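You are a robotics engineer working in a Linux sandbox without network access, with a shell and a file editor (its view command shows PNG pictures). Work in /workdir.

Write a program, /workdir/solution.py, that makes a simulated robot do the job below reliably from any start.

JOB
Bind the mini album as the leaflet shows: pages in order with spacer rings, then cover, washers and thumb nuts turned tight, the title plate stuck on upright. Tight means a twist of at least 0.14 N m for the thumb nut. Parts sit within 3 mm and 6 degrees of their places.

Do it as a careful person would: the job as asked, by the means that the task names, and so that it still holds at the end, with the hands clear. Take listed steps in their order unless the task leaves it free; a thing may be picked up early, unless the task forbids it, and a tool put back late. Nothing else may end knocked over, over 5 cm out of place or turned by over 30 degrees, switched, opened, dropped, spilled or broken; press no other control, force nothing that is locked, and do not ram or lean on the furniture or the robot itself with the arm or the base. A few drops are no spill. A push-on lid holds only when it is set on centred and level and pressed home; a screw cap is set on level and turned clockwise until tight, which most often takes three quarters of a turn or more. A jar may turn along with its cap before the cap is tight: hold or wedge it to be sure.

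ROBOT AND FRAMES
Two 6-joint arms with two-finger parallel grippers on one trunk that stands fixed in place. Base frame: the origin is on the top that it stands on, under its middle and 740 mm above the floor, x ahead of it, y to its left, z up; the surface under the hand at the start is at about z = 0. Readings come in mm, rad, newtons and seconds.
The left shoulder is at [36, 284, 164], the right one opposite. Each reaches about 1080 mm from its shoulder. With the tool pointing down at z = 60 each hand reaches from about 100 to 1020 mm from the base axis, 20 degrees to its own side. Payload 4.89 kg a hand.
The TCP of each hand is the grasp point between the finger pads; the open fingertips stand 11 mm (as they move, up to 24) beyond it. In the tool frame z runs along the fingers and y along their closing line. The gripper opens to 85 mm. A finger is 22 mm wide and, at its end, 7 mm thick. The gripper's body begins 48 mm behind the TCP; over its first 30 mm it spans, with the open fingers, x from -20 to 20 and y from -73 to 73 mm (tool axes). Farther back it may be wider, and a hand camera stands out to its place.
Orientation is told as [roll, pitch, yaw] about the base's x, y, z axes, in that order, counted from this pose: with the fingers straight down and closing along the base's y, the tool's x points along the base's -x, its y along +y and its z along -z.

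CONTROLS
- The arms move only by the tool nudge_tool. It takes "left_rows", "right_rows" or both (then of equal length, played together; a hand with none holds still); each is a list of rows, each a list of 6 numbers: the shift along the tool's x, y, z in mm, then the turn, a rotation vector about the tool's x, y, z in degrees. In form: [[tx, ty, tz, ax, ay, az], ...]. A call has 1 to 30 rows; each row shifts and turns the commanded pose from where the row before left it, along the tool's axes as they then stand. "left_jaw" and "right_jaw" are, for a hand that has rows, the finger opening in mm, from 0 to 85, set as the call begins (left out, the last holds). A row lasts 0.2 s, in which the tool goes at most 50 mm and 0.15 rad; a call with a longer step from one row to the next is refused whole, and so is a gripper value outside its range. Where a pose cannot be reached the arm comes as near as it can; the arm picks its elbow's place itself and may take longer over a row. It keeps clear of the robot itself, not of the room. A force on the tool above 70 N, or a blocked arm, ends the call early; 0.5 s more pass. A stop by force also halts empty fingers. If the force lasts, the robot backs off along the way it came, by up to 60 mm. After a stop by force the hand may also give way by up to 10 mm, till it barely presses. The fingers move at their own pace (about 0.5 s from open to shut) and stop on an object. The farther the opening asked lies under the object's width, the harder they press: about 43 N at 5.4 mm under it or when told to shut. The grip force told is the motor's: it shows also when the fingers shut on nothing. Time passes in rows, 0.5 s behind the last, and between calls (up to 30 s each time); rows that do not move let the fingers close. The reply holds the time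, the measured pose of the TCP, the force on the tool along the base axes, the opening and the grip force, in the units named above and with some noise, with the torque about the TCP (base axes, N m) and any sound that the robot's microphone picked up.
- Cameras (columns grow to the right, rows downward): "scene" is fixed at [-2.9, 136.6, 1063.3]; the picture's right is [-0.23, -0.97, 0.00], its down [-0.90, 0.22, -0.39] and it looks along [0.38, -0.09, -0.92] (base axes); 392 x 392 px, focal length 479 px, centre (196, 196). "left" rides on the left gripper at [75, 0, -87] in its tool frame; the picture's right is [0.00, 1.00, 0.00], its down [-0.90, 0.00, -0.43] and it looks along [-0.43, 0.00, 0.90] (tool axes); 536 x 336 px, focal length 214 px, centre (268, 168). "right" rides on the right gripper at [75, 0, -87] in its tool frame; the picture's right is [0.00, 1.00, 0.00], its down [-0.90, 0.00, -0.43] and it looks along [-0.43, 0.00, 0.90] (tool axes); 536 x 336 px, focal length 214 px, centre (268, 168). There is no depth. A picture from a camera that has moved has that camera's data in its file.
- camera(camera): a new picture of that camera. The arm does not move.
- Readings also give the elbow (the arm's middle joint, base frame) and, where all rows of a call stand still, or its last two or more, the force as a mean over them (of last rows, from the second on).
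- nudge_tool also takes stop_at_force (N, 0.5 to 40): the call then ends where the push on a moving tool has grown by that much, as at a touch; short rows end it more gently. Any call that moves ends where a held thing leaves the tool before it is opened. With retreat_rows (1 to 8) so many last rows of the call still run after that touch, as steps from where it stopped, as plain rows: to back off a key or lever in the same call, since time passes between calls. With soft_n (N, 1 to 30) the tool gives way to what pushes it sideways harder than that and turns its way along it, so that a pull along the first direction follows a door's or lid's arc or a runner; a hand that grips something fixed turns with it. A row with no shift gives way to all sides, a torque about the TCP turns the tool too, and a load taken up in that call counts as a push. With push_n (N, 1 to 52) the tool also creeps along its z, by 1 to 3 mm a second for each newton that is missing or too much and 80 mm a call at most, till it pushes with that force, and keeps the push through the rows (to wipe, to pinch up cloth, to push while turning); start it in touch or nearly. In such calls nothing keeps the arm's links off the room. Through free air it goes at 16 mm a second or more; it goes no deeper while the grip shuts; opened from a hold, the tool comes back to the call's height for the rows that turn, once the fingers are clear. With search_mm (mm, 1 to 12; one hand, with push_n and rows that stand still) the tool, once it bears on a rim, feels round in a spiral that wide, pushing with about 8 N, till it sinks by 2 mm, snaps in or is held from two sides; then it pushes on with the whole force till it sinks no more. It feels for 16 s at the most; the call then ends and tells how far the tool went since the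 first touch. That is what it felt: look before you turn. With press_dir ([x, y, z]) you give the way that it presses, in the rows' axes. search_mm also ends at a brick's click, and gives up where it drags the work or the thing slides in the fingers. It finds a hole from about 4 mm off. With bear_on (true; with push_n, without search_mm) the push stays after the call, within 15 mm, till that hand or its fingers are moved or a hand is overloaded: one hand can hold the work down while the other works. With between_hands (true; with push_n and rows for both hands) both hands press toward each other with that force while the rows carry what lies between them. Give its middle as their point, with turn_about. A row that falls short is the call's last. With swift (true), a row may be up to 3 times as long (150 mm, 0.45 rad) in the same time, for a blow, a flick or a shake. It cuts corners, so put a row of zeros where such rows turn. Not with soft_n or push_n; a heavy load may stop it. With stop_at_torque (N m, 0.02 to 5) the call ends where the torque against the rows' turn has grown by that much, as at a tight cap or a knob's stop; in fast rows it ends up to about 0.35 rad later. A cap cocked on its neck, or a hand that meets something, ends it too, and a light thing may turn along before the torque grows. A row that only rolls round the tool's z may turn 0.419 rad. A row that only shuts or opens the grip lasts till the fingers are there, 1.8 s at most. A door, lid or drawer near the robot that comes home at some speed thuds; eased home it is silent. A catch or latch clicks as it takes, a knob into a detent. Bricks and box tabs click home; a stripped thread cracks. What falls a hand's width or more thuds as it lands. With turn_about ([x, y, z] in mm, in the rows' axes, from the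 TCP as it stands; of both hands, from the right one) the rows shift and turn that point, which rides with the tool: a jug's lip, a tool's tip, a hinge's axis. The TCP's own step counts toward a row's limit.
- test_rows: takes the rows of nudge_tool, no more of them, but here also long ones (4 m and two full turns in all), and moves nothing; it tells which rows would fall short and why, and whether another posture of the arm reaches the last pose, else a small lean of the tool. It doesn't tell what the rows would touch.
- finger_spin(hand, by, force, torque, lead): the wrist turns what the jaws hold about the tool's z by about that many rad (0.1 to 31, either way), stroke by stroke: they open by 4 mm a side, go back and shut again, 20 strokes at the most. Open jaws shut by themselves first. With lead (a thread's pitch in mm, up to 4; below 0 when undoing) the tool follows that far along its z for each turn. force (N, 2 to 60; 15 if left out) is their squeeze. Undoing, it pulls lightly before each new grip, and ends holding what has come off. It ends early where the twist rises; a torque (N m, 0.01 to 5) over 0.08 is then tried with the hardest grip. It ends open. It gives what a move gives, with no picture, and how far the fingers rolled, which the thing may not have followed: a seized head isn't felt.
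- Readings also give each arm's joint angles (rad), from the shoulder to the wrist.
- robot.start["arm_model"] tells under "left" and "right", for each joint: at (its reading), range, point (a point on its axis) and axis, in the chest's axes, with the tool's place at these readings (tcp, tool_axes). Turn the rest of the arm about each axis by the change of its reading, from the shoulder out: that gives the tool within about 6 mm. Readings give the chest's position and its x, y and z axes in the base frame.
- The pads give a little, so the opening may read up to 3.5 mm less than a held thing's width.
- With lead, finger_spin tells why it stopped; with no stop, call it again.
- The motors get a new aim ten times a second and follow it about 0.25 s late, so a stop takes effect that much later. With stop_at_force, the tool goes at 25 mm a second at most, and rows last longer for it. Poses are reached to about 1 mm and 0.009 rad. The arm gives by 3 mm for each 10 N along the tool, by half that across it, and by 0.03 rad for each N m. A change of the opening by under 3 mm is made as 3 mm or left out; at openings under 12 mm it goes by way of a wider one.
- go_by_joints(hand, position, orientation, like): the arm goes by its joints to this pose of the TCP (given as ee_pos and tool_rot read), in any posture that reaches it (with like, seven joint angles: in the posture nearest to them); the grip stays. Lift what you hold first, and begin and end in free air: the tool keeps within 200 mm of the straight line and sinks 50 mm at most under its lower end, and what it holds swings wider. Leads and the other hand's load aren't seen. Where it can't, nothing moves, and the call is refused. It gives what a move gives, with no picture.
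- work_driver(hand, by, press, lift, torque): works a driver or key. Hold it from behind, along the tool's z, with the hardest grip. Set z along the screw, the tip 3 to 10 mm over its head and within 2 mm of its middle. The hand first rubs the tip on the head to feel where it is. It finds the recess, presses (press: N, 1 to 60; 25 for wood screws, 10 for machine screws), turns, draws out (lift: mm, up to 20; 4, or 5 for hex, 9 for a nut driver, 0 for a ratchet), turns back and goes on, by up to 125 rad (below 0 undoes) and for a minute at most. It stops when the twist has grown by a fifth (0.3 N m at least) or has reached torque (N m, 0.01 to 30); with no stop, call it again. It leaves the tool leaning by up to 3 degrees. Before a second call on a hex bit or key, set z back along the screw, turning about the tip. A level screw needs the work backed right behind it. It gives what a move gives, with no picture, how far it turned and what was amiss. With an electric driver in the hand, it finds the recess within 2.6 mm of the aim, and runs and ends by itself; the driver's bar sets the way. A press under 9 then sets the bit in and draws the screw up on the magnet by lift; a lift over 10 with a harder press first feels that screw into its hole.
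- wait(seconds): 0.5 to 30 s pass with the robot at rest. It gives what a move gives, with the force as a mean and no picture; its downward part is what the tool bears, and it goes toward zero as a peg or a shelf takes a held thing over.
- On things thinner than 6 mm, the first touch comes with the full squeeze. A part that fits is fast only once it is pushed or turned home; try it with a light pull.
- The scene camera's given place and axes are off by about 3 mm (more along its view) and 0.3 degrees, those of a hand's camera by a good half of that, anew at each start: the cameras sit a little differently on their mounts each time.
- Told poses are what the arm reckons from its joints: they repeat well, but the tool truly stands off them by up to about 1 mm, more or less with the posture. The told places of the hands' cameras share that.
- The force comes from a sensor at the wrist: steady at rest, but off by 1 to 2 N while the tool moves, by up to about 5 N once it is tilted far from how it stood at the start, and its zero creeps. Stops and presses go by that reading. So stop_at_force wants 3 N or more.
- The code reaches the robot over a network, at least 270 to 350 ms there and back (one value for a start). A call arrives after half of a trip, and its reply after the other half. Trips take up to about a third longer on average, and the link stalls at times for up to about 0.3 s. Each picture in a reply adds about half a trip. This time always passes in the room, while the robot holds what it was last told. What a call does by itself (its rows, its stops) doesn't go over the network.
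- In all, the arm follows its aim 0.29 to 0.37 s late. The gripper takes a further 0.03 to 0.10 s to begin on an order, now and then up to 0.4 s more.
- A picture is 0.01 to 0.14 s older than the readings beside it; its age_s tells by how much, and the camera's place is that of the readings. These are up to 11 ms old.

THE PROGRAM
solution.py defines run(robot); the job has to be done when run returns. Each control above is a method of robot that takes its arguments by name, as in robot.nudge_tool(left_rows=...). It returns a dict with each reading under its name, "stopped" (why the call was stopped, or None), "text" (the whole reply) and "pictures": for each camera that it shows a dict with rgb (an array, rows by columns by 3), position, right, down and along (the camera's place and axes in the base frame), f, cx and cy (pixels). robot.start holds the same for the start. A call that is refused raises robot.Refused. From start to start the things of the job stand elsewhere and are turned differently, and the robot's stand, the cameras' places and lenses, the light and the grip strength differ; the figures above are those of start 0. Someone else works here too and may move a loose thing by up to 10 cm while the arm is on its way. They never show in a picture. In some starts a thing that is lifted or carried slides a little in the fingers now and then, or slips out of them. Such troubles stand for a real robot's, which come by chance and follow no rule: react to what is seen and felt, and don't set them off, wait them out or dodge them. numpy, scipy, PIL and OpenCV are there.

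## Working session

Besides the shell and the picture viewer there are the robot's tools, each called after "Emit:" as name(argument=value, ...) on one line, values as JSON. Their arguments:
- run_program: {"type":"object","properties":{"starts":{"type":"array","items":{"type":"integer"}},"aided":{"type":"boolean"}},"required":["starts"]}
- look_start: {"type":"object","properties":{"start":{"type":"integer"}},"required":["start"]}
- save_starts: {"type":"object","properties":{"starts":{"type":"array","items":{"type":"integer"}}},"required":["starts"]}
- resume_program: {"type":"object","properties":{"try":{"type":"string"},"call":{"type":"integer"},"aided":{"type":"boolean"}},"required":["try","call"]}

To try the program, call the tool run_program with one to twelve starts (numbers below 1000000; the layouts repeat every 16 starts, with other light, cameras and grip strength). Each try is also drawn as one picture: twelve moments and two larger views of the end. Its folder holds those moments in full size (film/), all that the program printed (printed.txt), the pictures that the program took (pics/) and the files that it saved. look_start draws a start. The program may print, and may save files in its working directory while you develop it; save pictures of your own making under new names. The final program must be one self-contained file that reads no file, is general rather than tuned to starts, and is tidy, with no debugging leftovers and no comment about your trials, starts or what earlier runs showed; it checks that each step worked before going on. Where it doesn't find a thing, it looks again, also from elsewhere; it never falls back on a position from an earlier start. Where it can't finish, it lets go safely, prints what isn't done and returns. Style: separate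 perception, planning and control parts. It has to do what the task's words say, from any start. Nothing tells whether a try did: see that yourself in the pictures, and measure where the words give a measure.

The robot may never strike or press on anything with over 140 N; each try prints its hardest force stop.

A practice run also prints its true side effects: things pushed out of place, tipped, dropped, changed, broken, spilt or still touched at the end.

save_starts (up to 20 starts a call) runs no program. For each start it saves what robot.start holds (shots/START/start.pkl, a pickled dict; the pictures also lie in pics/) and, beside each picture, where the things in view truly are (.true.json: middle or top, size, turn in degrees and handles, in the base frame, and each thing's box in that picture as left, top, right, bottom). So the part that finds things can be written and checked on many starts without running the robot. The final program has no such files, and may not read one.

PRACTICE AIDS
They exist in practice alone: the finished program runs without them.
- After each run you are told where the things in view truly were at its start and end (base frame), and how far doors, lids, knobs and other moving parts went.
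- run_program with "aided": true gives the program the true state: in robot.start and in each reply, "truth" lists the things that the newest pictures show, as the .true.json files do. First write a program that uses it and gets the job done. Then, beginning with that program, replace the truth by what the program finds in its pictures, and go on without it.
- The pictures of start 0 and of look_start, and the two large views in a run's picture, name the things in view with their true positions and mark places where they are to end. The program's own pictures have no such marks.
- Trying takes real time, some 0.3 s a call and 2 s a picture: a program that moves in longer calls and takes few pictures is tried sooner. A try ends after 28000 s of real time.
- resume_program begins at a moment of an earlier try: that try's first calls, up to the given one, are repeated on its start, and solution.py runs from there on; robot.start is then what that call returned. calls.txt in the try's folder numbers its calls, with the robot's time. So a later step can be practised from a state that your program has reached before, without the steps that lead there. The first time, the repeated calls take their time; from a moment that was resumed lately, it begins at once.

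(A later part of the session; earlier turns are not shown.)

Emit:
run_program(starts=[60,61,62,63,64,65,66,67,68,69,70,71])

```text
start 60: the program ran to its end; ended at 1367 s after 623 calls; force stops 0; side effects: none; picture: runs/069_start60/film.png
truly, at the start (base frame, mm): album page middle [320.0, -170.0, 21.0], turned -90.0 degrees; spacer ring middle [395.0, 20.0, 12.0], turned -35.0 degrees; spacer ring middle [281.0, -43.0, 12.0], turned 116.0 degrees; album page middle [215.0, 340.0, 21.0], turned -90.0 degrees; spacer ring middle [298.0, 289.0, 12.0], turned 45.0 degrees; spacer ring middle [253.0, -79.0, 12.0], turned 57.0 degrees; album page middle [420.0, 340.0, 21.0], turned -90.0 degrees; spacer ring middle [184.0, 80.0, 12.0], turned 98.0 degrees; spacer ring middle [311.0, 180.0, 12.0], turned 166.0 degrees; album page middle [215.0, -170.0, 21.0], turned -90.0 degrees; spacer ring middle [231.0, 49.0, 12.0], turned -127.0 degrees; spacer ring middle [149.0, 177.0, 12.0], turned -132.0 degrees; album front cover middle [421.0, -170.0, 18.0], turned -90.0 degrees; title plate middle [320.0, 340.0, 19.0], turned -90.0 degrees; flower washer middle [410.0, 210.0, 18.0], turned -90.0 degrees; flower washer middle [410.0, -40.0, 18.0], turned -90.0 degrees
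truly, at the end (base frame, mm): album page middle [320.0, 86.0, 17.0], turned -91.0 degrees; album page middle [320.0, 86.0, 28.0], turned -91.0 degrees; album page middle [320.0, 86.0, 39.0], turned -91.0 degrees; album page middle [320.0, 86.0, 50.0], turned -91.0 degrees; album front cover middle [321.0, 86.0, 57.0], turned -91.0 degrees; title plate middle [312.0, 86.0, 62.0], turned -91.0 degrees; flower washer middle [341.0, 127.0, 60.0], turned -91.0 degrees; flower washer middle [339.0, 43.0, 60.0], turned -91.0 degrees; thumb nut middle [341.0, 127.0, 68.0], turned 177.0 degrees; thumb nut middle [340.0, 43.0, 68.0], turned 13.0 degrees; album back cover middle [321.0, 85.0, 40.0], turned -91.0 degrees; album project board middle [305.0, 85.0, 8.0], turned -90.0 degrees; album leaflet middle [566.0, 85.0, 133.0], turned -90.0 degrees
The album is bound.

start 61: the program ran to its end; ended at 1357 s after 613 calls; force stops 0; side effects: none; picture: runs/069_start61/film.png
truly, at the start (base frame, mm): album page middle [370.0, -270.0, 21.0], turned -90.0 degrees; spacer ring middle [257.0, 153.0, 12.0], turned 63.0 degrees; album page middle [265.0, 240.0, 21.0], turned -90.0 degrees; spacer ring middle [205.0, 198.0, 12.0], turned -176.0 degrees; spacer ring middle [139.0, 52.0, 4.0], turned 50.0 degrees; album page middle [470.0, 240.0, 21.0], turned -90.0 degrees; spacer ring middle [322.0, 308.0, 12.0], turned -13.0 degrees; spacer ring middle [354.0, -139.0, 12.0], turned 28.0 degrees; album page middle [265.0, -270.0, 21.0], turned -90.0 degrees; spacer ring middle [352.0, 88.0, 12.0], turned 78.0 degrees; spacer ring middle [390.0, -140.0, 12.0], turned 11.0 degrees; album front cover middle [471.0, -270.0, 18.0], turned -90.0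 degrees; title plate middle [370.0, 240.0, 19.0], turned -90.0 degrees; flower washer middle [460.0, 110.0, 18.0], turned -90.0 degrees; flower washer middle [460.0, -140.0, 18.0], turned -90.0 degrees; thumb nut middle [429.0, 153.0, 14.0], turned 67.0 degrees
truly, at the end (base frame, mm): album page middle [369.0, -15.0, 17.0], turned -90.0 degrees; album page middle [370.0, -15.0, 28.0], turned -90.0 degrees; album front cover middle [370.0, -14.0, 57.0], turned -91.0 degrees; title plate middle [361.0, -14.0, 62.0], turned -91.0 degrees; flower washer middle [389.0, -57.0, 60.0], turned -91.0 degrees; flower washer middle [390.0, 27.0, 60.0], turned -91.0 degrees; thumb nut middle [390.0, 27.0, 68.0], turned -48.0 degrees; thumb nut middle [389.0, -57.0, 68.0], turned 131.0 degrees; album back cover middle [370.0, -15.0, 40.0], turned -90.0 degrees; album project board middle [355.0, -15.0, 8.0], turned -90.0 degrees; album leaflet middle [616.0, -15.0, 133.0], turned -90.0 degrees
thumb nut on the right post at 62 mm: it has to be laid down and taken anew
The album is bound.

start 62: the program ran to its end; ended at 1654 s after 1205 calls; force stops 0; side effects: none; picture: runs/069_start62/film.png
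truly, at the start (base frame, mm): album page middle [320.0, -170.0, 21.0], turned -90.0 degrees; spacer ring middle [262.0, 176.0, 12.0], turned -121.0 degrees; album page middle [215.0, 340.0, 21.0], turned -90.0 degrees; spacer ring middle [339.0, -80.0, 12.0], turned -57.0 degrees; album page middle [420.0, 340.0, 21.0], turned -90.0 degrees; spacer ring middle [160.0, -195.0, 12.0], turned 47.0 degrees; album page middle [215.0, -170.0, 21.0], turned -90.0 degrees; spacer ring middle [207.0, 86.0, 12.0], turned 122.0 degrees; spacer ring middle [525.0, -171.0, 4.0], turned -147.0 degrees; album front cover middle [421.0, -170.0, 18.0], turned -90.0 degrees; title plate middle [320.0, 340.0, 19.0], turned -90.0 degrees; flower washer middle [410.0, 210.0, 18.0], turned -90.0 degrees; flower washer middle [410.0, -40.0, 18.0], turned -90.0 degrees; thumb nut middle [371.0, 187.0, 14.0], turned -19.0 degrees; thumb nut middle [280.0, 264.0, 14.0], turned 84.0 degrees; album leaflet middle [566.0, 85.0, 133.0], turned -90.0 degrees
truly, at the end (base frame, mm): album page middle [321.0, 83.0, 20.0], turned -88.0 degrees; spacer ring middle [342.0, 43.0, 45.0], turned 25.0 degrees; album page middle [321.0, 84.0, 31.0], turned -88.0 degrees; spacer ring middle [339.0, 127.0, 42.0], turned -56.0 degrees; album page middle [321.0, 84.0, 41.0], turned -88.0 degrees; spacer ring middle [160.0, -195.0, 12.0], turned 47.0 degrees; album page middle [288.0, 29.0, 32.0], turned -79.0 degrees; spacer ring middle [525.0, -171.0, 4.0], turned -147.0 degrees; album front cover middle [421.0, -170.0, 18.0], turned -90.0 degrees; title plate middle [320.0, 340.0, 19.0], turned -90.0 degrees; flower washer middle [410.0, 210.0, 18.0], turned -90.0 degrees; flower washer middle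 [410.0, -40.0, 18.0], turned -90.0 degrees; thumb nut middle [371.0, 187.0, 14.0], turned -19.0 degrees; thumb nut middle [280.0, 264.0, 14.0], turned 84.0 degrees; album back cover middle [321.0, 84.0, 42.0], turned -88.0 degrees; album project board middle [305.0, 85.0, 8.0], turned -90.0 degrees
purple page at 44 mm: the left arm stopped: stopped in row 10 (left hand): the held thing left the tool; the commanded pose is now the measured one
purple page at 44 mm: neither hand can get at it
purple page at 44 mm: neither hand can get at it
purple page at 44 mm: neither hand can get at it
purple page at 44 mm: neither hand can get at it
purple page at 44 mm: neither hand can get at it
purple page at 44 mm: neither hand can get at it
purple page at 44 mm: neither hand can get at it
purple page at 44 mm: neither hand can get at it
Stopped: the purple page at 44 mm couldn't be bound
Not done: purple page at 44 mm; spacer ring on the left post at 47 mm; spacer ring on the right post at 47 mm; cover at 55 mm; washer on the left post at 59 mm; washer on the right post at 59 mm; thumb nut on the left post at 62 mm; thumb nut on the right post at 62 mm; title plate at 59 mm

start 63: the program ran to its end; ended at 1787 s after 903 calls; force stops 0; side effects: none; picture: runs/069_start63/film.png
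truly, at the start (base frame, mm): album page middle [370.0, -170.0, 21.0], turned -90.0 degrees; album page middle [265.0, 340.0, 21.0], turned -90.0 degrees; album page middle [470.0, 340.0, 21.0], turned -90.0 degrees; album page middle [265.0, -170.0, 21.0], turned -90.0 degrees; album front cover middle [471.0, -170.0, 18.0], turned -90.0 degrees; title plate middle [370.0, 340.0, 19.0], turned -90.0 degrees; flower washer middle [460.0, 210.0, 18.0], turned -90.0 degrees; flower washer middle [460.0, -40.0, 18.0], turned -90.0 degrees; thumb nut middle [425.0, 162.0, 14.0], turned -177.0 degrees; thumb nut middle [633.0, -166.0, 6.0], turned -89.0 degrees; album leaflet middle [616.0, 85.0, 133.0], turned -90.0 degrees; purple t-shirt middle [333.0, 579.0, 32.0], its own corners (two of the hem, then the upper outer ends) [[254.0, 575.0, 1.0], [326.0, 583.0, 1.0], [382.0, 481.0, 1.0], [278.0, 656.0, 1.0]], the middle of its top edge [417.0, 557.0, 5.0], 20% lying open; album back cover middle [370.0, 85.0, 40.0], turned -90.0 degrees; album project board middle [355.0, 85.0, 8.0], turned -90.0 degrees; cotton napkin middle [354.0, -388.0, 23.0], its own corners [[360.0, -398.0, 1.0], [314.0, -484.0, 1.0], [379.0, -414.0, 1.0], [401.0, -266.0, 1.0]], 21% lying open
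truly, at the end (base frame, mm): album page middle [369.0, 86.0, 17.0], turned -90.0 degrees; album page middle [369.0, 86.0, 28.0], turned -90.0 degrees; album page middle [369.0, 86.0, 39.0], turned -90.0 degrees; album front cover middle [370.0, 86.0, 57.0], turned -90.0 degrees; title plate middle [361.0, 86.0, 62.0], turned -91.0 degrees; flower washer middle [389.0, 128.0, 60.0], turned -90.0 degrees; flower washer middle [389.0, 44.0, 60.0], turned -91.0 degrees; thumb nut middle [389.0, 128.0, 68.0], turned 56.0 degrees; thumb nut middle [389.0, 44.0, 68.0], turned 66.0 degrees; album back cover middle [370.0, 86.0, 40.0], turned -90.0 degrees; album project board middle [355.0, 85.0, 8.0], turned -90.0 degrees; album leaflet middle [616.0, 85.0, 133.0], turned -90.0 degrees
spacer ring on the left post at 47 mm: it has to be laid down and taken anew
spacer ring on the right post at 47 mm: it has to be laid down and taken anew
thumb nut on the right post at 62 mm: it has to be laid down and taken anew
thumb nut on the right post at 62 mm: it isn't where it was seen
The album is bound.

start 64: the program ran to its end; ended at 1479 s after 659 calls; force stops 0; side effects: none; picture: runs/069_start64/film.png
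truly, at the start (base frame, mm): album page middle [370.0, -170.0, 21.0], turned -90.0 degrees; spacer ring middle [471.0, 23.0, 12.0], turned -134.0 degrees; spacer ring middle [281.0, 208.0, 12.0], turned 68.0 degrees; album page middle [265.0, 340.0, 21.0], turned -90.0 degrees; spacer ring middle [175.0, -5.0, 4.0], turned -117.0 degrees; spacer ring middle [135.0, 12.0, 4.0], turned -107.0 degrees; album page middle [470.0, 340.0, 21.0], turned -90.0 degrees; spacer ring middle [388.0, 233.0, 12.0], turned 178.0 degrees; spacer ring middle [340.0, -26.0, 12.0], turned -156.0 degrees; album page middle [265.0, -170.0, 21.0], turned -90.0 degrees; spacer ring middle [575.0, 354.0, 4.0], turned -108.0 degrees; spacer ring middle [200.0, -140.0, 12.0], turned -157.0 degrees; album front cover middle [471.0, -170.0, 18.0], turned -90.0 degrees; title plate middle [370.0, 340.0, 19.0], turned -90.0 degrees; flower washer middle [460.0, 210.0, 18.0], turned -90.0 degrees; flower washer middle [460.0, -40.0, 18.0], turned -90.0 degrees
truly, at the end (base frame, mm): album page middle [370.0, 86.0, 17.0], turned -91.0 degrees; album page middle [370.0, 86.0, 28.0], turned -91.0 degrees; album page middle [370.0, 86.0, 39.0], turned -91.0 degrees; album front cover middle [370.0, 86.0, 57.0], turned -91.0 degrees; title plate middle [362.0, 86.0, 62.0], turned -92.0 degrees; flower washer middle [389.0, 44.0, 60.0], turned -91.0 degrees; flower washer middle [390.0, 128.0, 60.0], turned -91.0 degrees; thumb nut middle [390.0, 127.0, 68.0], turned -60.0 degrees; thumb nut middle [389.0, 43.0, 68.0], turned -165.0 degrees; album back cover middle [370.0, 86.0, 40.0], turned -91.0 degrees; album project board middle [355.0, 85.0, 8.0], turned -90.0 degrees; album leaflet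 middle [621.0, 86.0, 133.0], turned -91.0 degrees
washer on the right post at 59 mm: the fingers didn't close on it
The album is bound.

start 65: the program ran to its end; ended at 1399 s after 648 calls; force stops 0; side effects: none; picture: runs/069_start65/film.png
truly, at the start (base frame, mm): album page middle [370.0, -170.0, 21.0], turned -90.0 degrees; spacer ring middle [554.0, 414.0, 4.0], turned -50.0 degrees; album page middle [265.0, 340.0, 21.0], turned -90.0 degrees; album page middle [470.0, 340.0, 21.0], turned -90.0 degrees; album page middle [265.0, -170.0, 21.0], turned -90.0 degrees; spacer ring middle [401.0, -25.0, 12.0], turned 82.0 degrees; album front cover middle [471.0, -170.0, 18.0], turned -90.0 degrees; title plate middle [370.0, 340.0, 19.0], turned -90.0 degrees; flower washer middle [460.0, 210.0, 18.0], turned -90.0 degrees; flower washer middle [460.0, -40.0, 18.0], turned -90.0 degrees; thumb nut middle [488.0, 164.0, 14.0], turned 155.0 degrees; thumb nut middle [312.0, 167.0, 14.0], turned 83.0 degrees; album leaflet middle [616.0, 85.0, 133.0], turned -90.0 degrees; album back cover middle [370.0, 85.0, 40.0], turned -90.0 degrees; album project board middle [355.0, 85.0, 8.0], turned -90.0 degrees; cotton napkin middle [354.0, -388.0, 23.0], its own corners [[360.0, -398.0, 1.0], [314.0, -484.0, 1.0], [379.0, -414.0, 1.0], [401.0, -266.0, 1.0]], 21% lying open
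truly, at the end (base frame, mm): album page middle [370.0, 85.0, 17.0], turned -90.0 degrees; album page middle [370.0, 85.0, 28.0], turned -90.0 degrees; album page middle [369.0, 85.0, 39.0], turned -90.0 degrees; album front cover middle [370.0, 86.0, 57.0], turned -91.0 degrees; title plate middle [361.0, 86.0, 62.0], turned -91.0 degrees; flower washer middle [389.0, 43.0, 60.0], turned -89.0 degrees; flower washer middle [390.0, 127.0, 60.0], turned -91.0 degrees; thumb nut middle [389.0, 43.0, 68.0], turned 45.0 degrees; thumb nut middle [390.0, 127.0, 68.0], turned -33.0 degrees; album back cover middle [370.0, 85.0, 40.0], turned -91.0 degrees; album project board middle [355.0, 85.0, 8.0], turned -90.0 degrees; album leaflet middle [616.0, 85.0, 133.0], turned -90.0 degrees
The album is bound.

start 66: the program ran to its end; ended at 1428 s after 712 calls; force stops 0; side effects: none; picture: runs/069_start66/film.png
truly, at the start (base frame, mm): album page middle [320.0, -170.0, 21.0], turned -90.0 degrees; spacer ring middle [208.0, -84.0, 12.0], turned 87.0 degrees; spacer ring middle [217.0, 39.0, 12.0], turned -77.0 degrees; album page middle [215.0, 340.0, 21.0], turned -90.0 degrees; spacer ring middle [142.0, 93.0, 12.0], turned 106.0 degrees; spacer ring middle [150.0, -204.0, 12.0], turned -109.0 degrees; album page middle [420.0, 340.0, 21.0], turned -90.0 degrees; spacer ring middle [360.0, -8.0, 12.0], turned 126.0 degrees; spacer ring middle [56.0, 158.0, 4.0], turned 90.0 degrees; album page middle [215.0, -170.0, 21.0], turned -90.0 degrees; spacer ring middle [309.0, 286.0, 12.0], turned -108.0 degrees; spacer ring middle [215.0, 170.0, 12.0], turned -32.0 degrees; album front cover middle [421.0, -170.0, 18.0], turned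 -90.0 degrees; title plate middle [320.0, 340.0, 19.0], turned -90.0 degrees; flower washer middle [410.0, 210.0, 18.0], turned -90.0 degrees; flower washer middle [410.0, -40.0, 18.0], turned -90.0 degrees
truly, at the end (base frame, mm): album page middle [319.0, 85.0, 17.0], turned -90.0 degrees; album page middle [320.0, 86.0, 28.0], turned -91.0 degrees; album page middle [320.0, 86.0, 39.0], turned -91.0 degrees; album page middle [320.0, 86.0, 50.0], turned -91.0 degrees; album front cover middle [320.0, 86.0, 57.0], turned -91.0 degrees; title plate middle [311.0, 87.0, 62.0], turned -91.0 degrees; flower washer middle [339.0, 43.0, 60.0], turned -91.0 degrees; flower washer middle [340.0, 127.0, 60.0], turned -91.0 degrees; thumb nut middle [339.0, 43.0, 68.0], turned 177.0 degrees; thumb nut middle [340.0, 127.0, 68.0], turned 157.0 degrees; album back cover middle [320.0, 85.0, 40.0], turned -90.0 degrees; album project board middle [305.0, 85.0, 8.0], turned -90.0 degrees; album leaflet middle [566.0, 85.0, 133.0], turned -90.0 degrees
spacer ring on the right post at 47 mm: the fingers didn't close on it
The album is bound.

start 67: the program ran to its end; ended at 1532 s after 703 calls; force stops 0; side effects: none; picture: runs/069_start67/film.png
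truly, at the start (base frame, mm): album page middle [320.0, -220.0, 21.0], turned -90.0 degrees; spacer ring middle [93.0, -49.0, 4.0], turned -85.0 degrees; spacer ring middle [267.0, -189.0, 12.0], turned -94.0 degrees; album page middle [215.0, 290.0, 21.0], turned -90.0 degrees; spacer ring middle [112.0, 153.0, 4.0], turned -44.0 degrees; spacer ring middle [288.0, -107.0, 12.0], turned 1.0 degrees; album page middle [420.0, 290.0, 21.0], turned -90.0 degrees; spacer ring middle [167.0, -4.0, 12.0], turned 115.0 degrees; spacer ring middle [88.0, 112.0, 4.0], turned -123.0 degrees; album page middle [215.0, -220.0, 21.0], turned -90.0 degrees; spacer ring middle [224.0, -9.0, 12.0], turned -177.0 degrees; spacer ring middle [308.0, 206.0, 12.0], turned -14.0 degrees; album front cover middle [421.0, -220.0, 18.0], turned -90.0 degrees; title plate middle [320.0, 290.0, 19.0], turned -90.0 degrees; flower washer middle [410.0, 160.0, 18.0], turned -90.0 degrees; flower washer middle [410.0, -90.0, 18.0], turned -90.0 degrees
truly, at the end (base frame, mm): album page middle [320.0, 35.0, 17.0], turned -91.0 degrees; album page middle [320.0, 35.0, 28.0], turned -90.0 degrees; album page middle [320.0, 35.0, 39.0], turned -91.0 degrees; album page middle [320.0, 35.0, 50.0], turned -91.0 degrees; album front cover middle [320.0, 35.0, 57.0], turned -91.0 degrees; title plate middle [311.0, 36.0, 62.0], turned -91.0 degrees; flower washer middle [340.0, 77.0, 60.0], turned -91.0 degrees; flower washer middle [339.0, -7.0, 60.0], turned -91.0 degrees; thumb nut middle [340.0, 77.0, 68.0], turned -100.0 degrees; thumb nut middle [340.0, -7.0, 68.0], turned 3.0 degrees; album back cover middle [320.0, 35.0, 40.0], turned -91.0 degrees; album project board middle [305.0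, 35.0, 8.0], turned -90.0 degrees; album leaflet middle [566.0, 35.0, 133.0], turned -90.0 degrees
orange page at 12 mm: the left arm stopped: stopped in row 4 (left hand): the held thing left the tool; the commanded pose is now the measured one
spacer ring on the left post at 47 mm: it isn't where it was seen
The album is bound.

start 68: the program ran to its end; ended at 1268 s after 578 calls; force stops 0; side effects: none; picture: runs/069_start68/film.png
truly, at the start (base frame, mm): album page middle [370.0, -270.0, 21.0], turned -90.0 degrees; spacer ring middle [414.0, 169.0, 12.0], turned 121.0 degrees; album page middle [265.0, 240.0, 21.0], turned -90.0 degrees; spacer ring middle [307.0, -47.0, 12.0], turned 133.0 degrees; album page middle [470.0, 240.0, 21.0], turned -90.0 degrees; spacer ring middle [385.0, 91.0, 12.0], turned 97.0 degrees; album page middle [265.0, -270.0, 21.0], turned -90.0 degrees; spacer ring middle [249.0, -11.0, 12.0], turned 27.0 degrees; album front cover middle [471.0, -270.0, 18.0], turned -90.0 degrees; title plate middle [370.0, 240.0, 19.0], turned -90.0 degrees; flower washer middle [460.0, 110.0, 18.0], turned -90.0 degrees; flower washer middle [460.0, -140.0, 18.0], turned -90.0 degrees; thumb nut middle [470.0, 45.0, 14.0], turned -90.0 degrees; thumb nut middle [388.0, -109.0, 14.0], turned -39.0 degrees; album leaflet middle [616.0, -15.0, 133.0], turned -90.0 degrees; cotton napkin middle [354.0, -488.0, 23.0], its own corners [[360.0, -498.0, 1.0], [314.0, -585.0, 1.0], [379.0, -514.0, 1.0], [401.0, -366.0, 1.0]], 21% lying open
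truly, at the end (base frame, mm): album page middle [369.0, -15.0, 17.0], turned -90.0 degrees; album page middle [369.0, -15.0, 28.0], turned -90.0 degrees; album page middle [369.0, -15.0, 39.0], turned -90.0 degrees; album page middle [369.0, -15.0, 50.0], turned -90.0 degrees; album front cover middle [370.0, -15.0, 57.0], turned -90.0 degrees; title plate middle [361.0, -14.0, 62.0], turned -90.0 degrees; flower washer middle [389.0, -57.0, 60.0], turned -91.0 degrees; flower washer middle [389.0, 27.0, 60.0], turned -90.0 degrees; thumb nut middle [389.0, -57.0, 68.0], turned 149.0 degrees; thumb nut middle [389.0, 27.0, 68.0], turned -64.0 degrees; album back cover middle [370.0, -15.0, 40.0], turned -90.0 degrees; album project board middle [355.0, -15.0, 8.0], turned -90.0 degrees; album leaflet middle [616.0, -15.0, 133.0], turned -90.0 degrees
The album is bound.

start 69: the program ran to its end; ended at 1655 s after 1108 calls; force stops 0; side effects: none; picture: runs/069_start69/film.png
truly, at the start (base frame, mm): album page middle [320.0, -170.0, 21.0], turned -90.0 degrees; spacer ring middle [157.0, -136.0, 12.0], turned -83.0 degrees; spacer ring middle [132.0, 219.0, 8.0], turned 158.0 degrees; album page middle [215.0, 340.0, 21.0], turned -90.0 degrees; spacer ring middle [267.0, 297.0, 12.0], turned -49.0 degrees; album page middle [420.0, 340.0, 21.0], turned -90.0 degrees; spacer ring middle [147.0, 98.0, 12.0], turned -32.0 degrees; spacer ring middle [295.0, 219.0, 12.0], turned 102.0 degrees; album page middle [215.0, -170.0, 21.0], turned -90.0 degrees; spacer ring middle [259.0, 184.0, 12.0], turned 178.0 degrees; spacer ring middle [183.0, -72.0, 12.0], turned -43.0 degrees; album front cover middle [421.0, -170.0,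 18.0], turned -90.0 degrees; title plate middle [320.0, 340.0, 19.0], turned -90.0 degrees; flower washer middle [410.0, 210.0, 18.0], turned -90.0 degrees; flower washer middle [410.0, -40.0, 18.0], turned -90.0 degrees; thumb nut middle [420.0, 145.0, 14.0], turned -90.0 degrees
truly, at the end (base frame, mm): album page middle [319.0, 86.0, 17.0], turned -90.0 degrees; album page middle [319.0, 86.0, 28.0], turned -90.0 degrees; album page middle [319.0, 86.0, 39.0], turned -90.0 degrees; album page middle [319.0, 86.0, 50.0], turned -90.0 degrees; album front cover middle [319.0, 86.0, 57.0], turned -90.0 degrees; title plate middle [311.0, 86.0, 62.0], turned -91.0 degrees; flower washer middle [339.0, 127.0, 60.0], turned -90.0 degrees; flower washer middle [339.0, 43.0, 60.0], turned -90.0 degrees; thumb nut middle [339.0, 43.0, 68.0], turned 143.0 degrees; thumb nut middle [339.0, 127.0, 68.0], turned 179.0 degrees; album back cover middle [320.0, 85.0, 40.0], turned -90.0 degrees; album project board middle [305.0, 85.0, 8.0], turned -90.0 degrees; album leaflet middle [566.0, 85.0, 133.0], turned -90.0 degrees
spacer ring on the left post at 36 mm: it has to be laid down and taken anew
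spacer ring on the right post at 47 mm: it has to be laid down and taken anew
The album is bound.

start 70: the program ran to its end; ended at 1501 s after 898 calls; force stops 0; side effects: none; picture: runs/069_start70/film.png
truly, at the start (base frame, mm): album page middle [370.0, -220.0, 21.0], turned -90.0 degrees; spacer ring middle [286.0, 35.0, 12.0], turned -71.0 degrees; spacer ring middle [202.0, -203.0, 12.0], turned 80.0 degrees; album page middle [265.0, 290.0, 21.0], turned -90.0 degrees; spacer ring middle [117.0, 123.0, 4.0], turned 16.0 degrees; spacer ring middle [213.0, -126.0, 12.0], turned -153.0 degrees; album page middle [470.0, 290.0, 21.0], turned -90.0 degrees; spacer ring middle [424.0, -37.0, 12.0], turned 150.0 degrees; spacer ring middle [393.0, 121.0, 12.0], turned 162.0 degrees; album page middle [265.0, -220.0, 21.0], turned -90.0 degrees; spacer ring middle [183.0, 81.0, 8.0], turned 6.0 degrees; spacer ring middle [338.0, 209.0, 12.0], turned -175.0 degrees; album front cover middle [471.0, -220.0, 18.0], turned -90.0 degrees; title plate middle [370.0, 290.0, 19.0], turned -90.0 degrees; flower washer middle [460.0, 160.0, 18.0], turned -90.0 degrees; flower washer middle [460.0, -90.0, 18.0], turned -90.0 degrees
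truly, at the end (base frame, mm): album page middle [370.0, 35.0, 17.0], turned -90.0 degrees; spacer ring middle [202.0, -203.0, 12.0], turned 80.0 degrees; album page middle [370.0, 35.0, 28.0], turned -90.0 degrees; spacer ring middle [391.0, -7.0, 41.0], turned 16.0 degrees; spacer ring middle [389.0, 77.0, 41.0], turned -152.0 degrees; album page middle [370.0, 35.0, 39.0], turned -90.0 degrees; album page middle [330.0, -13.0, 30.0], turned -82.0 degrees; spacer ring middle [183.0, 81.0, 8.0], turned 6.0 degrees; album front cover middle [471.0, -220.0, 18.0], turned -90.0 degrees; title plate middle [370.0, 290.0, 19.0], turned -90.0 degrees; flower washer middle [460.0, 160.0, 18.0], turned -90.0 degrees; flower washer middle [460.0, -90.0, 18.0], turned -90.0 degrees; thumb nut middle [470.0, 95.0, 14.0], turned -90.0 degrees; thumb nut middle [147.0, -65.0, 6.0], turned 15.0 degrees; album back cover middle [371.0, 35.0, 40.0], turned -90.0 degrees; album project board middle [355.0, 35.0, 8.0], turned -90.0 degrees
purple page at 44 mm: the left arm stopped: stopped in row 10 (left hand): the held thing left the tool; the commanded pose is now the measured one
purple page at 44 mm: neither hand can get at it
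purple page at 44 mm: neither hand can get at it
purple page at 44 mm: neither hand can get at it
purple page at 44 mm: neither hand can get at it
purple page at 44 mm: neither hand can get at it
purple page at 44 mm: neither hand can get at it
purple page at 44 mm: neither hand can get at it
purple page at 44 mm: neither hand can get at it
Stopped: the purple page at 44 mm couldn't be bound
Not done: purple page at 44 mm; spacer ring on the left post at 47 mm; spacer ring on the right post at 47 mm; cover at 55 mm; washer on the left post at 59 mm; washer on the right post at 59 mm; thumb nut on the left post at 62 mm; thumb nut on the right post at 62 mm; title plate at 59 mm

start 71: the program ran to its end; ended at 1310 s after 567 calls; force stops 0; side effects: none; picture: runs/069_start71/film.png
truly, at the start (base frame, mm): album page middle [370.0, -270.0, 21.0], turned -90.0 degrees; spacer ring middle [280.0, -105.0, 12.0], turned 92.0 degrees; spacer ring middle [198.0, -89.0, 12.0], turned -112.0 degrees; album page middle [265.0, 240.0, 21.0], turned -90.0 degrees; spacer ring middle [414.0, 250.0, 12.0], turned 118.0 degrees; spacer ring middle [282.0, -13.0, 12.0], turned 85.0 degrees; album page middle [470.0, 240.0, 21.0], turned -90.0 degrees; spacer ring middle [426.0, 340.0, 4.0], turned -175.0 degrees; spacer ring middle [289.0, -66.0, 12.0], turned -109.0 degrees; album page middle [265.0, -270.0, 21.0], turned -90.0 degrees; spacer ring middle [327.0, 339.0, 4.0], turned 91.0 degrees; album front cover middle [471.0, -270.0, 18.0], turned -90.0 degrees; title plate middle [370.0, 240.0, 19.0], turned -90.0 degrees; flower washer middle [460.0, 110.0, 18.0], turned -90.0 degrees; flower washer middle [460.0, -140.0, 18.0], turned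 -90.0 degrees; thumb nut middle [482.0, 70.0, 14.0], turned -151.0 degrees
truly, at the end (base frame, mm): album page middle [370.0, -14.0, 17.0], turned -90.0 degrees; album page middle [370.0, -14.0, 28.0], turned -90.0 degrees; album page middle [370.0, -14.0, 39.0], turned -91.0 degrees; album front cover middle [370.0, -14.0, 57.0], turned -91.0 degrees; title plate middle [361.0, -14.0, 62.0], turned -91.0 degrees; flower washer middle [390.0, 27.0, 60.0], turned -91.0 degrees; flower washer middle [389.0, -56.0, 60.0], turned -92.0 degrees; thumb nut middle [389.0, -57.0, 68.0], turned 89.0 degrees; thumb nut middle [390.0, 27.0, 68.0], turned 141.0 degrees; album back cover middle [370.0, -15.0, 40.0], turned -90.0 degrees; album project board middle [355.0, -15.0, 8.0], turned -90.0 degrees; album leaflet middle [616.0, -15.0, 133.0], turned -90.0 degrees
The album is bound.
```

```bash
cd /workdir && for r in 069_start62 069_start70 069_start67; do echo "#### $r"; grep -n "left the tool" -B3 -A9 runs/$r/log.txt | sed -n 1,14p | sed -E "s/stock .*\('page', ([^)]*)\)(.*)missing/stock ..page \1 missing/" | cut -c1-250; done
```

```text
#### 069_start62
142-[ 602.8]    again #76 purple page [ 216.46 -169.51   21.24] yaw 0.0 tilt 0 {'hole': 1.0, 'outline': 0.97, 'photo': 1.0} seen 1.0 moved [ 0.39 -0.22 -0.22] []
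143-[ 605.1]    again #77 purple page [ 216.42 -169.5    20.7 ] yaw 0.0 tilt 0 {'hole': 1.0, 'outline': 0.98, 'photo': 1.0} seen 1.8 moved [-0.04  0.   -0.55] []
144-[ 613.0]    took purple page shift 0 l p[ 210.5 -170.    43.8] aim[ 210.42 -169.51   44.1 ] yaw -89.8 F[0.6, -0.1, -0.1] Tz 0.01 w 23.9 g 29.0 want [ 210.42 -169.51   44.1 ]
145:[ 615.6]    text l p[314.6  80.7 122.3] aim[ 210.42 -169.51   44.1 ] yaw -87.8 F[0.6, 0.8, 0.3] Tz 0.0 w 3.4 g 0.1 ['stopped in row 10 (left hand): the held thing left the tool; the commanded pose is now the measured one']
146:[ 615.6] >> purple page at 44 mm: the left arm stopped: stopped in row 10 (left hand): the held thing left the tool; the commanded pose is now the measured one
147-[ 615.6] == recover call 358 purple page at 44 mm
148-[ 653.6] stock ..page 288, 29, 32, 0.89, 58 missing []
149-[ 659.3]    seated #86 yellow page [321.72  83.59  41.07] yaw 2.7 tilt 0 {'outline': 0.88, 'photo': 0.71} seen 1.7 off [-0.14 -0.07  2.07] []
150-[ 659.3]    seated #86 yellow page [321.69  83.59  41.1 ] yaw 2.6 tilt 0 {'outline': 0.87, 'photo': 0.7} seen 1.7 off [-0.17 -0.07  2.1 ] []
151-[ 683.1]    seated #88 yellow page [321.74  83.4   42.34] yaw 2.5 tilt 0 {'outline': 0.86, 'photo': 0.63} seen 1.7 off [ 0.02 -0.19  3.34] []
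152-[ 683.1]    seated #88 yellow page [321.69  83.38  42.43] yaw 2.5 tilt 0 {'outline': 0.87, 'photo': 0.63} seen 1.7 off [-0.03 -0.21  3.43] []
153-[ 689.1] >> purple page at 44 mm: neither hand can get at it
154-[ 689.1] == recover call 419 purple page at 44 mm
155-[ 697.4]    seated #90 yellow page [322.2   83.24  42.16] yaw 2.6 tilt 0 {'outline': 0.85, 'photo': 0.65} seen 1.7 off [ 0.51 -0.14  3.16] []
#### 069_start70
125-[ 535.6]    again #63 purple page [ 265.43 -220.45   20.75] yaw -0.2 tilt 0 {'hole': 1.0, 'outline': 1.0, 'photo': 1.0} seen 1.0 moved [ 0.22 -0.2   0.27] []
126-[ 538.1]    again #64 purple page [ 265.3  -220.44   20.08] yaw -0.1 tilt 0 {'hole': 0.97, 'outline': 0.98, 'photo': 0.99} seen 1.8 moved [-0.12  0.01 -0.67] []
127-[ 546.6]    took purple page shift 0 l p[ 259.4 -219.8   43. ] aim[ 259.3  -220.43   43.48] yaw -90.3 F[1.1, 0.4, -0.1] Tz 0.03 w 24.1 g 39.6 want [ 259.3  -220.43   43.48]
128:[ 549.4]    text l p[364.8  35.8 122.2] aim[ 259.3  -220.43   43.48] yaw -89.8 F[0.6, 0.4, -0.2] Tz 0.01 w 3.3 g 0.1 ['stopped in row 10 (left hand): the held thing left the tool; the commanded pose is now the measured one']
129:[ 549.4] >> purple page at 44 mm: the left arm stopped: stopped in row 10 (left hand): the held thing left the tool; the commanded pose is now the measured one
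130-[ 549.4] == recover call 293 purple page at 44 mm
131-[ 589.3] stock ..page 330, -13, 29, 0.9, 45 missing []
132-[ 597.9]    seated #73 yellow page [371.27  34.59  38.82] yaw 0.1 tilt 0 {'outline': 0.92, 'photo': 0.56} seen 1.7 off [ 0.01  0.25 -0.18] []
133-[ 597.9]    seated #73 yellow page [371.26  34.59  38.82] yaw 0.1 tilt 0 {'outline': 0.92, 'photo': 0.56} seen 1.7 off [ 0.    0.25 -0.18] []
134-[ 649.0] calibrate True 9 [-0.23 -0.1  -0.24] [ 0.41 -1.26  3.61] [-0.04  0.12  0.08]
135-[ 656.9]    seated #84 yellow page [370.85  35.03  39.07] yaw 0.5 tilt 0 {'outline': 0.89, 'photo': 0.6} seen 1.7 off [-0.42  0.44  0.07] []
136-[ 656.9]    seated #84 yellow page [370.81  35.03  39.07] yaw 0.5 tilt 0 {'outline': 0.89, 'photo': 0.6} seen 1.7 off [-0.46  0.44  0.07] []
137-[ 662.2] >> purple page at 44 mm: neither hand can get at it
138-[ 662.2] == recover call 365 purple page at 44 mm
#### 069_start67
6-[  85.5]    again #18 orange page [ 320.76 -220.36   21.6 ] yaw 0.0 tilt 0 {'hole': 1.0, 'outline': 0.98, 'photo': 1.0} seen 1.0 moved [ 0.1  -0.03  0.15] []
7-[  87.9]    again #19 orange page [ 320.82 -220.36   21.47] yaw 0.0 tilt 0 {'hole': 1.0, 'outline': 0.97, 'photo': 0.99} seen 1.8 moved [ 0.06  0.   -0.13] []
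8-[  96.2]    took orange page shift 0 l p[ 314.8 -220.1   45.2] aim[ 314.82 -220.37   44.87] yaw -90.2 F[-0.6, 0.4, 1.1] Tz 0.02 w 24.1 g 25.6 want [ 314.82 -220.37   44.87]
9:[  97.9]    text l p[ 314.3 -170.1  122.1] aim[ 314.82 -220.37   44.87] yaw -90.1 F[-0.1, -0.2, 0.3] Tz 0.0 w 4.9 g 0.1 ['stopped in row 4 (left hand): the held thing left the tool; the commanded pose is now the measured one']
10:[  97.9] >> orange page at 12 mm: the left arm stopped: stopped in row 4 (left hand): the held thing left the tool; the commanded pose is now the measured one
11-[  97.9] == recover call 66 orange page at 12 mm
12-[ 138.6] stock ..page 320, -220, 21, 0.98, 0 missing []
13-[ 142.7]    seated #28 back cover [320.54  34.65  10.53] yaw 0.1 tilt 0 {'outline': 0.82} seen 2.0 off [0.23 0.08 0.68] []
14-[ 142.7]    seated #28 back cover [320.54  34.65  10.53] yaw 0.1 tilt 0 {'outline': 0.82} seen 2.0 off [0.23 0.08 0.68] []
15-[ 147.6]    again #29 orange page [ 320.32 -220.96   22.06] yaw -0.1 tilt 0 {'hole': 1.0, 'outline': 1.0, 'photo': 1.0} seen 1.0 moved [ 0.07 -0.23  0.54] []
16-[ 150.1]    again #30 orange page [ 320.4  -220.79   21.52] yaw -0.1 tilt 0 {'hole': 1.0, 'outline': 0.85, 'photo': 0.98} seen 1.8 moved [ 0.08  0.17 -0.54] []
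17-[ 158.4]    took orange page shift 0 l p[ 314.3 -220.6   44.3] aim[ 314.4  -220.78   44.92] yaw -90.2 F[-0.4, 0.1, 1.0] Tz 0.0 w 24.1 g 25.6 want [ 314.4  -220.78   44.92]
18-[ 161.2]    inhand #31 orange page [ 0.39 -0.12 -0.  ] 0.05 {'photo': 0.93, 'hole': 0.92, 'outline': 0.96} 0.70 [320.5   35.    99.17] []
19-[ 164.9]    weigh -0.8
```

```bash
cd /workdir && cat dev/crop.py dev/lib2.py dev/t20.py; cat dev/drop.py
```

```text
# usage: crop.py RUN x y z half n n n ...  -> crops around a 3D point
exec(open('/workdir/dev/lib.py').read())
V=load(sys.argv[1]);p=np.array(list(map(float,sys.argv[2:5])));half=float(sys.argv[5]);ims=[]
ns=[int(n) for n in sys.argv[6:]]
for n in ns:
    v=V[n]
    if not v.shows(p): continue
    c=v.project(p);s=half*v.f/np.linalg.norm(v.camera.p-p);k=100/s
    im=cv2.warpAffine(v.rgb[...,::-1],np.array([[k,0,100-k*c[0]],[0,k,100-k*c[1]]]),(200,200),flags=cv2.INTER_CUBIC)
    cv2.putText(im,f"{n} {v.tag[:6]} d{np.linalg.norm(v.camera.p-p):.0f}",(2,12),0,0.4,(255,255,255),1);ims.append(im)
mont(ims[:24],8,'/workdir/view/show.png',1.0)
exec(open('/workdir/dev/lib.py').read())
_h=open('/workdir/dev/hooks.py').read()
exec(_h[_h.index('def _unplain'):_h.index('_S = {}')])
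def state(run,call):
    return _unplain(pickle.load(open(f'/workdir/runs/{run}/states.pkl','rb'))[call],{},None)
def S(s): return f"{s.kind.name} {s.middle} yaw {s.pose.yaw:.1f} tilt {s.pose.tilt:.1f} { {k: round(v, 2) for k, v in sorted(s.shares.items())} } seen {s.seen:.1f}"
def after(V,t):
    "views of the first search after a time"
    out=[]
    for v in V:
        if v.d['t']>t:
            if v.tag=='look_from' and (not out or v.d['t']-out[-1].d['t']<9) and len(out)<7: out.append(v)
            elif out: break
    return out
exec(open('/workdir/dev/lib2.py').read())
for run,call,t in [('065_start1016',873,1570),('065_start1017',236,396.2)]:
    V=after(load(run),t);j=state(run,call);n=len(j.layout.loose);t0=time.time()
    j.take_stock(V,j.arm.aim.p,180)
    for s in j.layout.loose[n:]:
        print(run,[v.n for v in V],S(s))
        print('   ',[(g.yaw,g.lean,g.shift,g.floor) for g in plan_grasps(j.layout,s)][:3])
        for yaw,lean,sh in grasp_options(s):
            g=Grasp(s,8,yaw,lean,0);pts=g.pose(hand_points(g.opening))
            print(g.pose.p,[(b.pose.p,b.half,b.top,round(b.distance(pts),1)) for b in j.layout.obstacles(s) if b.distance(pts)<3])

import random as _random
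_P = {'spacer ring': 0.03, 'cover': 0.5, 'washer': 0.35, 'thumb nut': 0.25, 'title plate': 0.7}
_put_on = Job.put_on
def _dropping(j, step):
    arm = j.arm
    if 'rng' not in _J: _J['rng'] = _random.Random(int(abs(arm.robot.start['left_ee_pos'][0] * 977))); _J['done'] = set()
    rng = _J['rng']
    if id(step) not in _J['done'] and rng.random() < _P.get(step.kind.name, 0.3):
        _J['done'].add(id(step))
        seat = j.album @ step.seat
        goal = (seat @ j.grasp.hold.inv()).at_height(TRAVEL_HEIGHT)
        rows = arm.rows_along(j.layout.route(arm.aim, goal))
        k = rng.randint(2, len(rows) + 2)
        if k > len(rows):
            j.travel(goal); seated = seat @ j.checked_hold().inv(); j.is_offered = True
            arm.move(seated.at_height(rng.uniform(STUD_TOP + seated.p[2] - step.seat.p[2] + 1, TRAVEL_HEIGHT)))
        else:
            arm.play(rows[:k])
        LOG('DROP', step, f'row {k}/{len(rows)}', arm.pose.p)
        arm.play((rows[k:] + [STILL] * 2)[:2], step.kind.grip_width + 6)
        arm.set_jaw(step.kind.grip_width - step.kind.squeezes[-1])
        arm.give_up_move('dropped for a test')
    _J['done'].add(id(step))
    return _put_on(j, step)
Job.put_on = _dropping
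_print = print
def print(*a):
    LOG('>>', *a)
    if str(a[0]).startswith(('Stopped', 'The album')): _bi.print(*a)
```

```bash
cd /workdir && python dev/crop.py 069_start62 300 50 35 95 78 79 80 81 82 83 84 85 && cp view/show.png view/a.png && python dev/crop.py 069_start70 345 5 35 95 65 66 67 68 69 70 71 72 && cp view/show.png view/b.png && cat dev/stack.py && python dev/stack.py ab
```

```text
import cv2,numpy as np,sys
I=[cv2.imread(f'/workdir/view/{c}.png') for c in sys.argv[1]];w=max(i.shape[1] for i in I)
cv2.imwrite('/workdir/view/show.png',np.vstack([np.pad(i,((0,0),(0,w-i.shape[1]),(0,0))) for i in I]))
```

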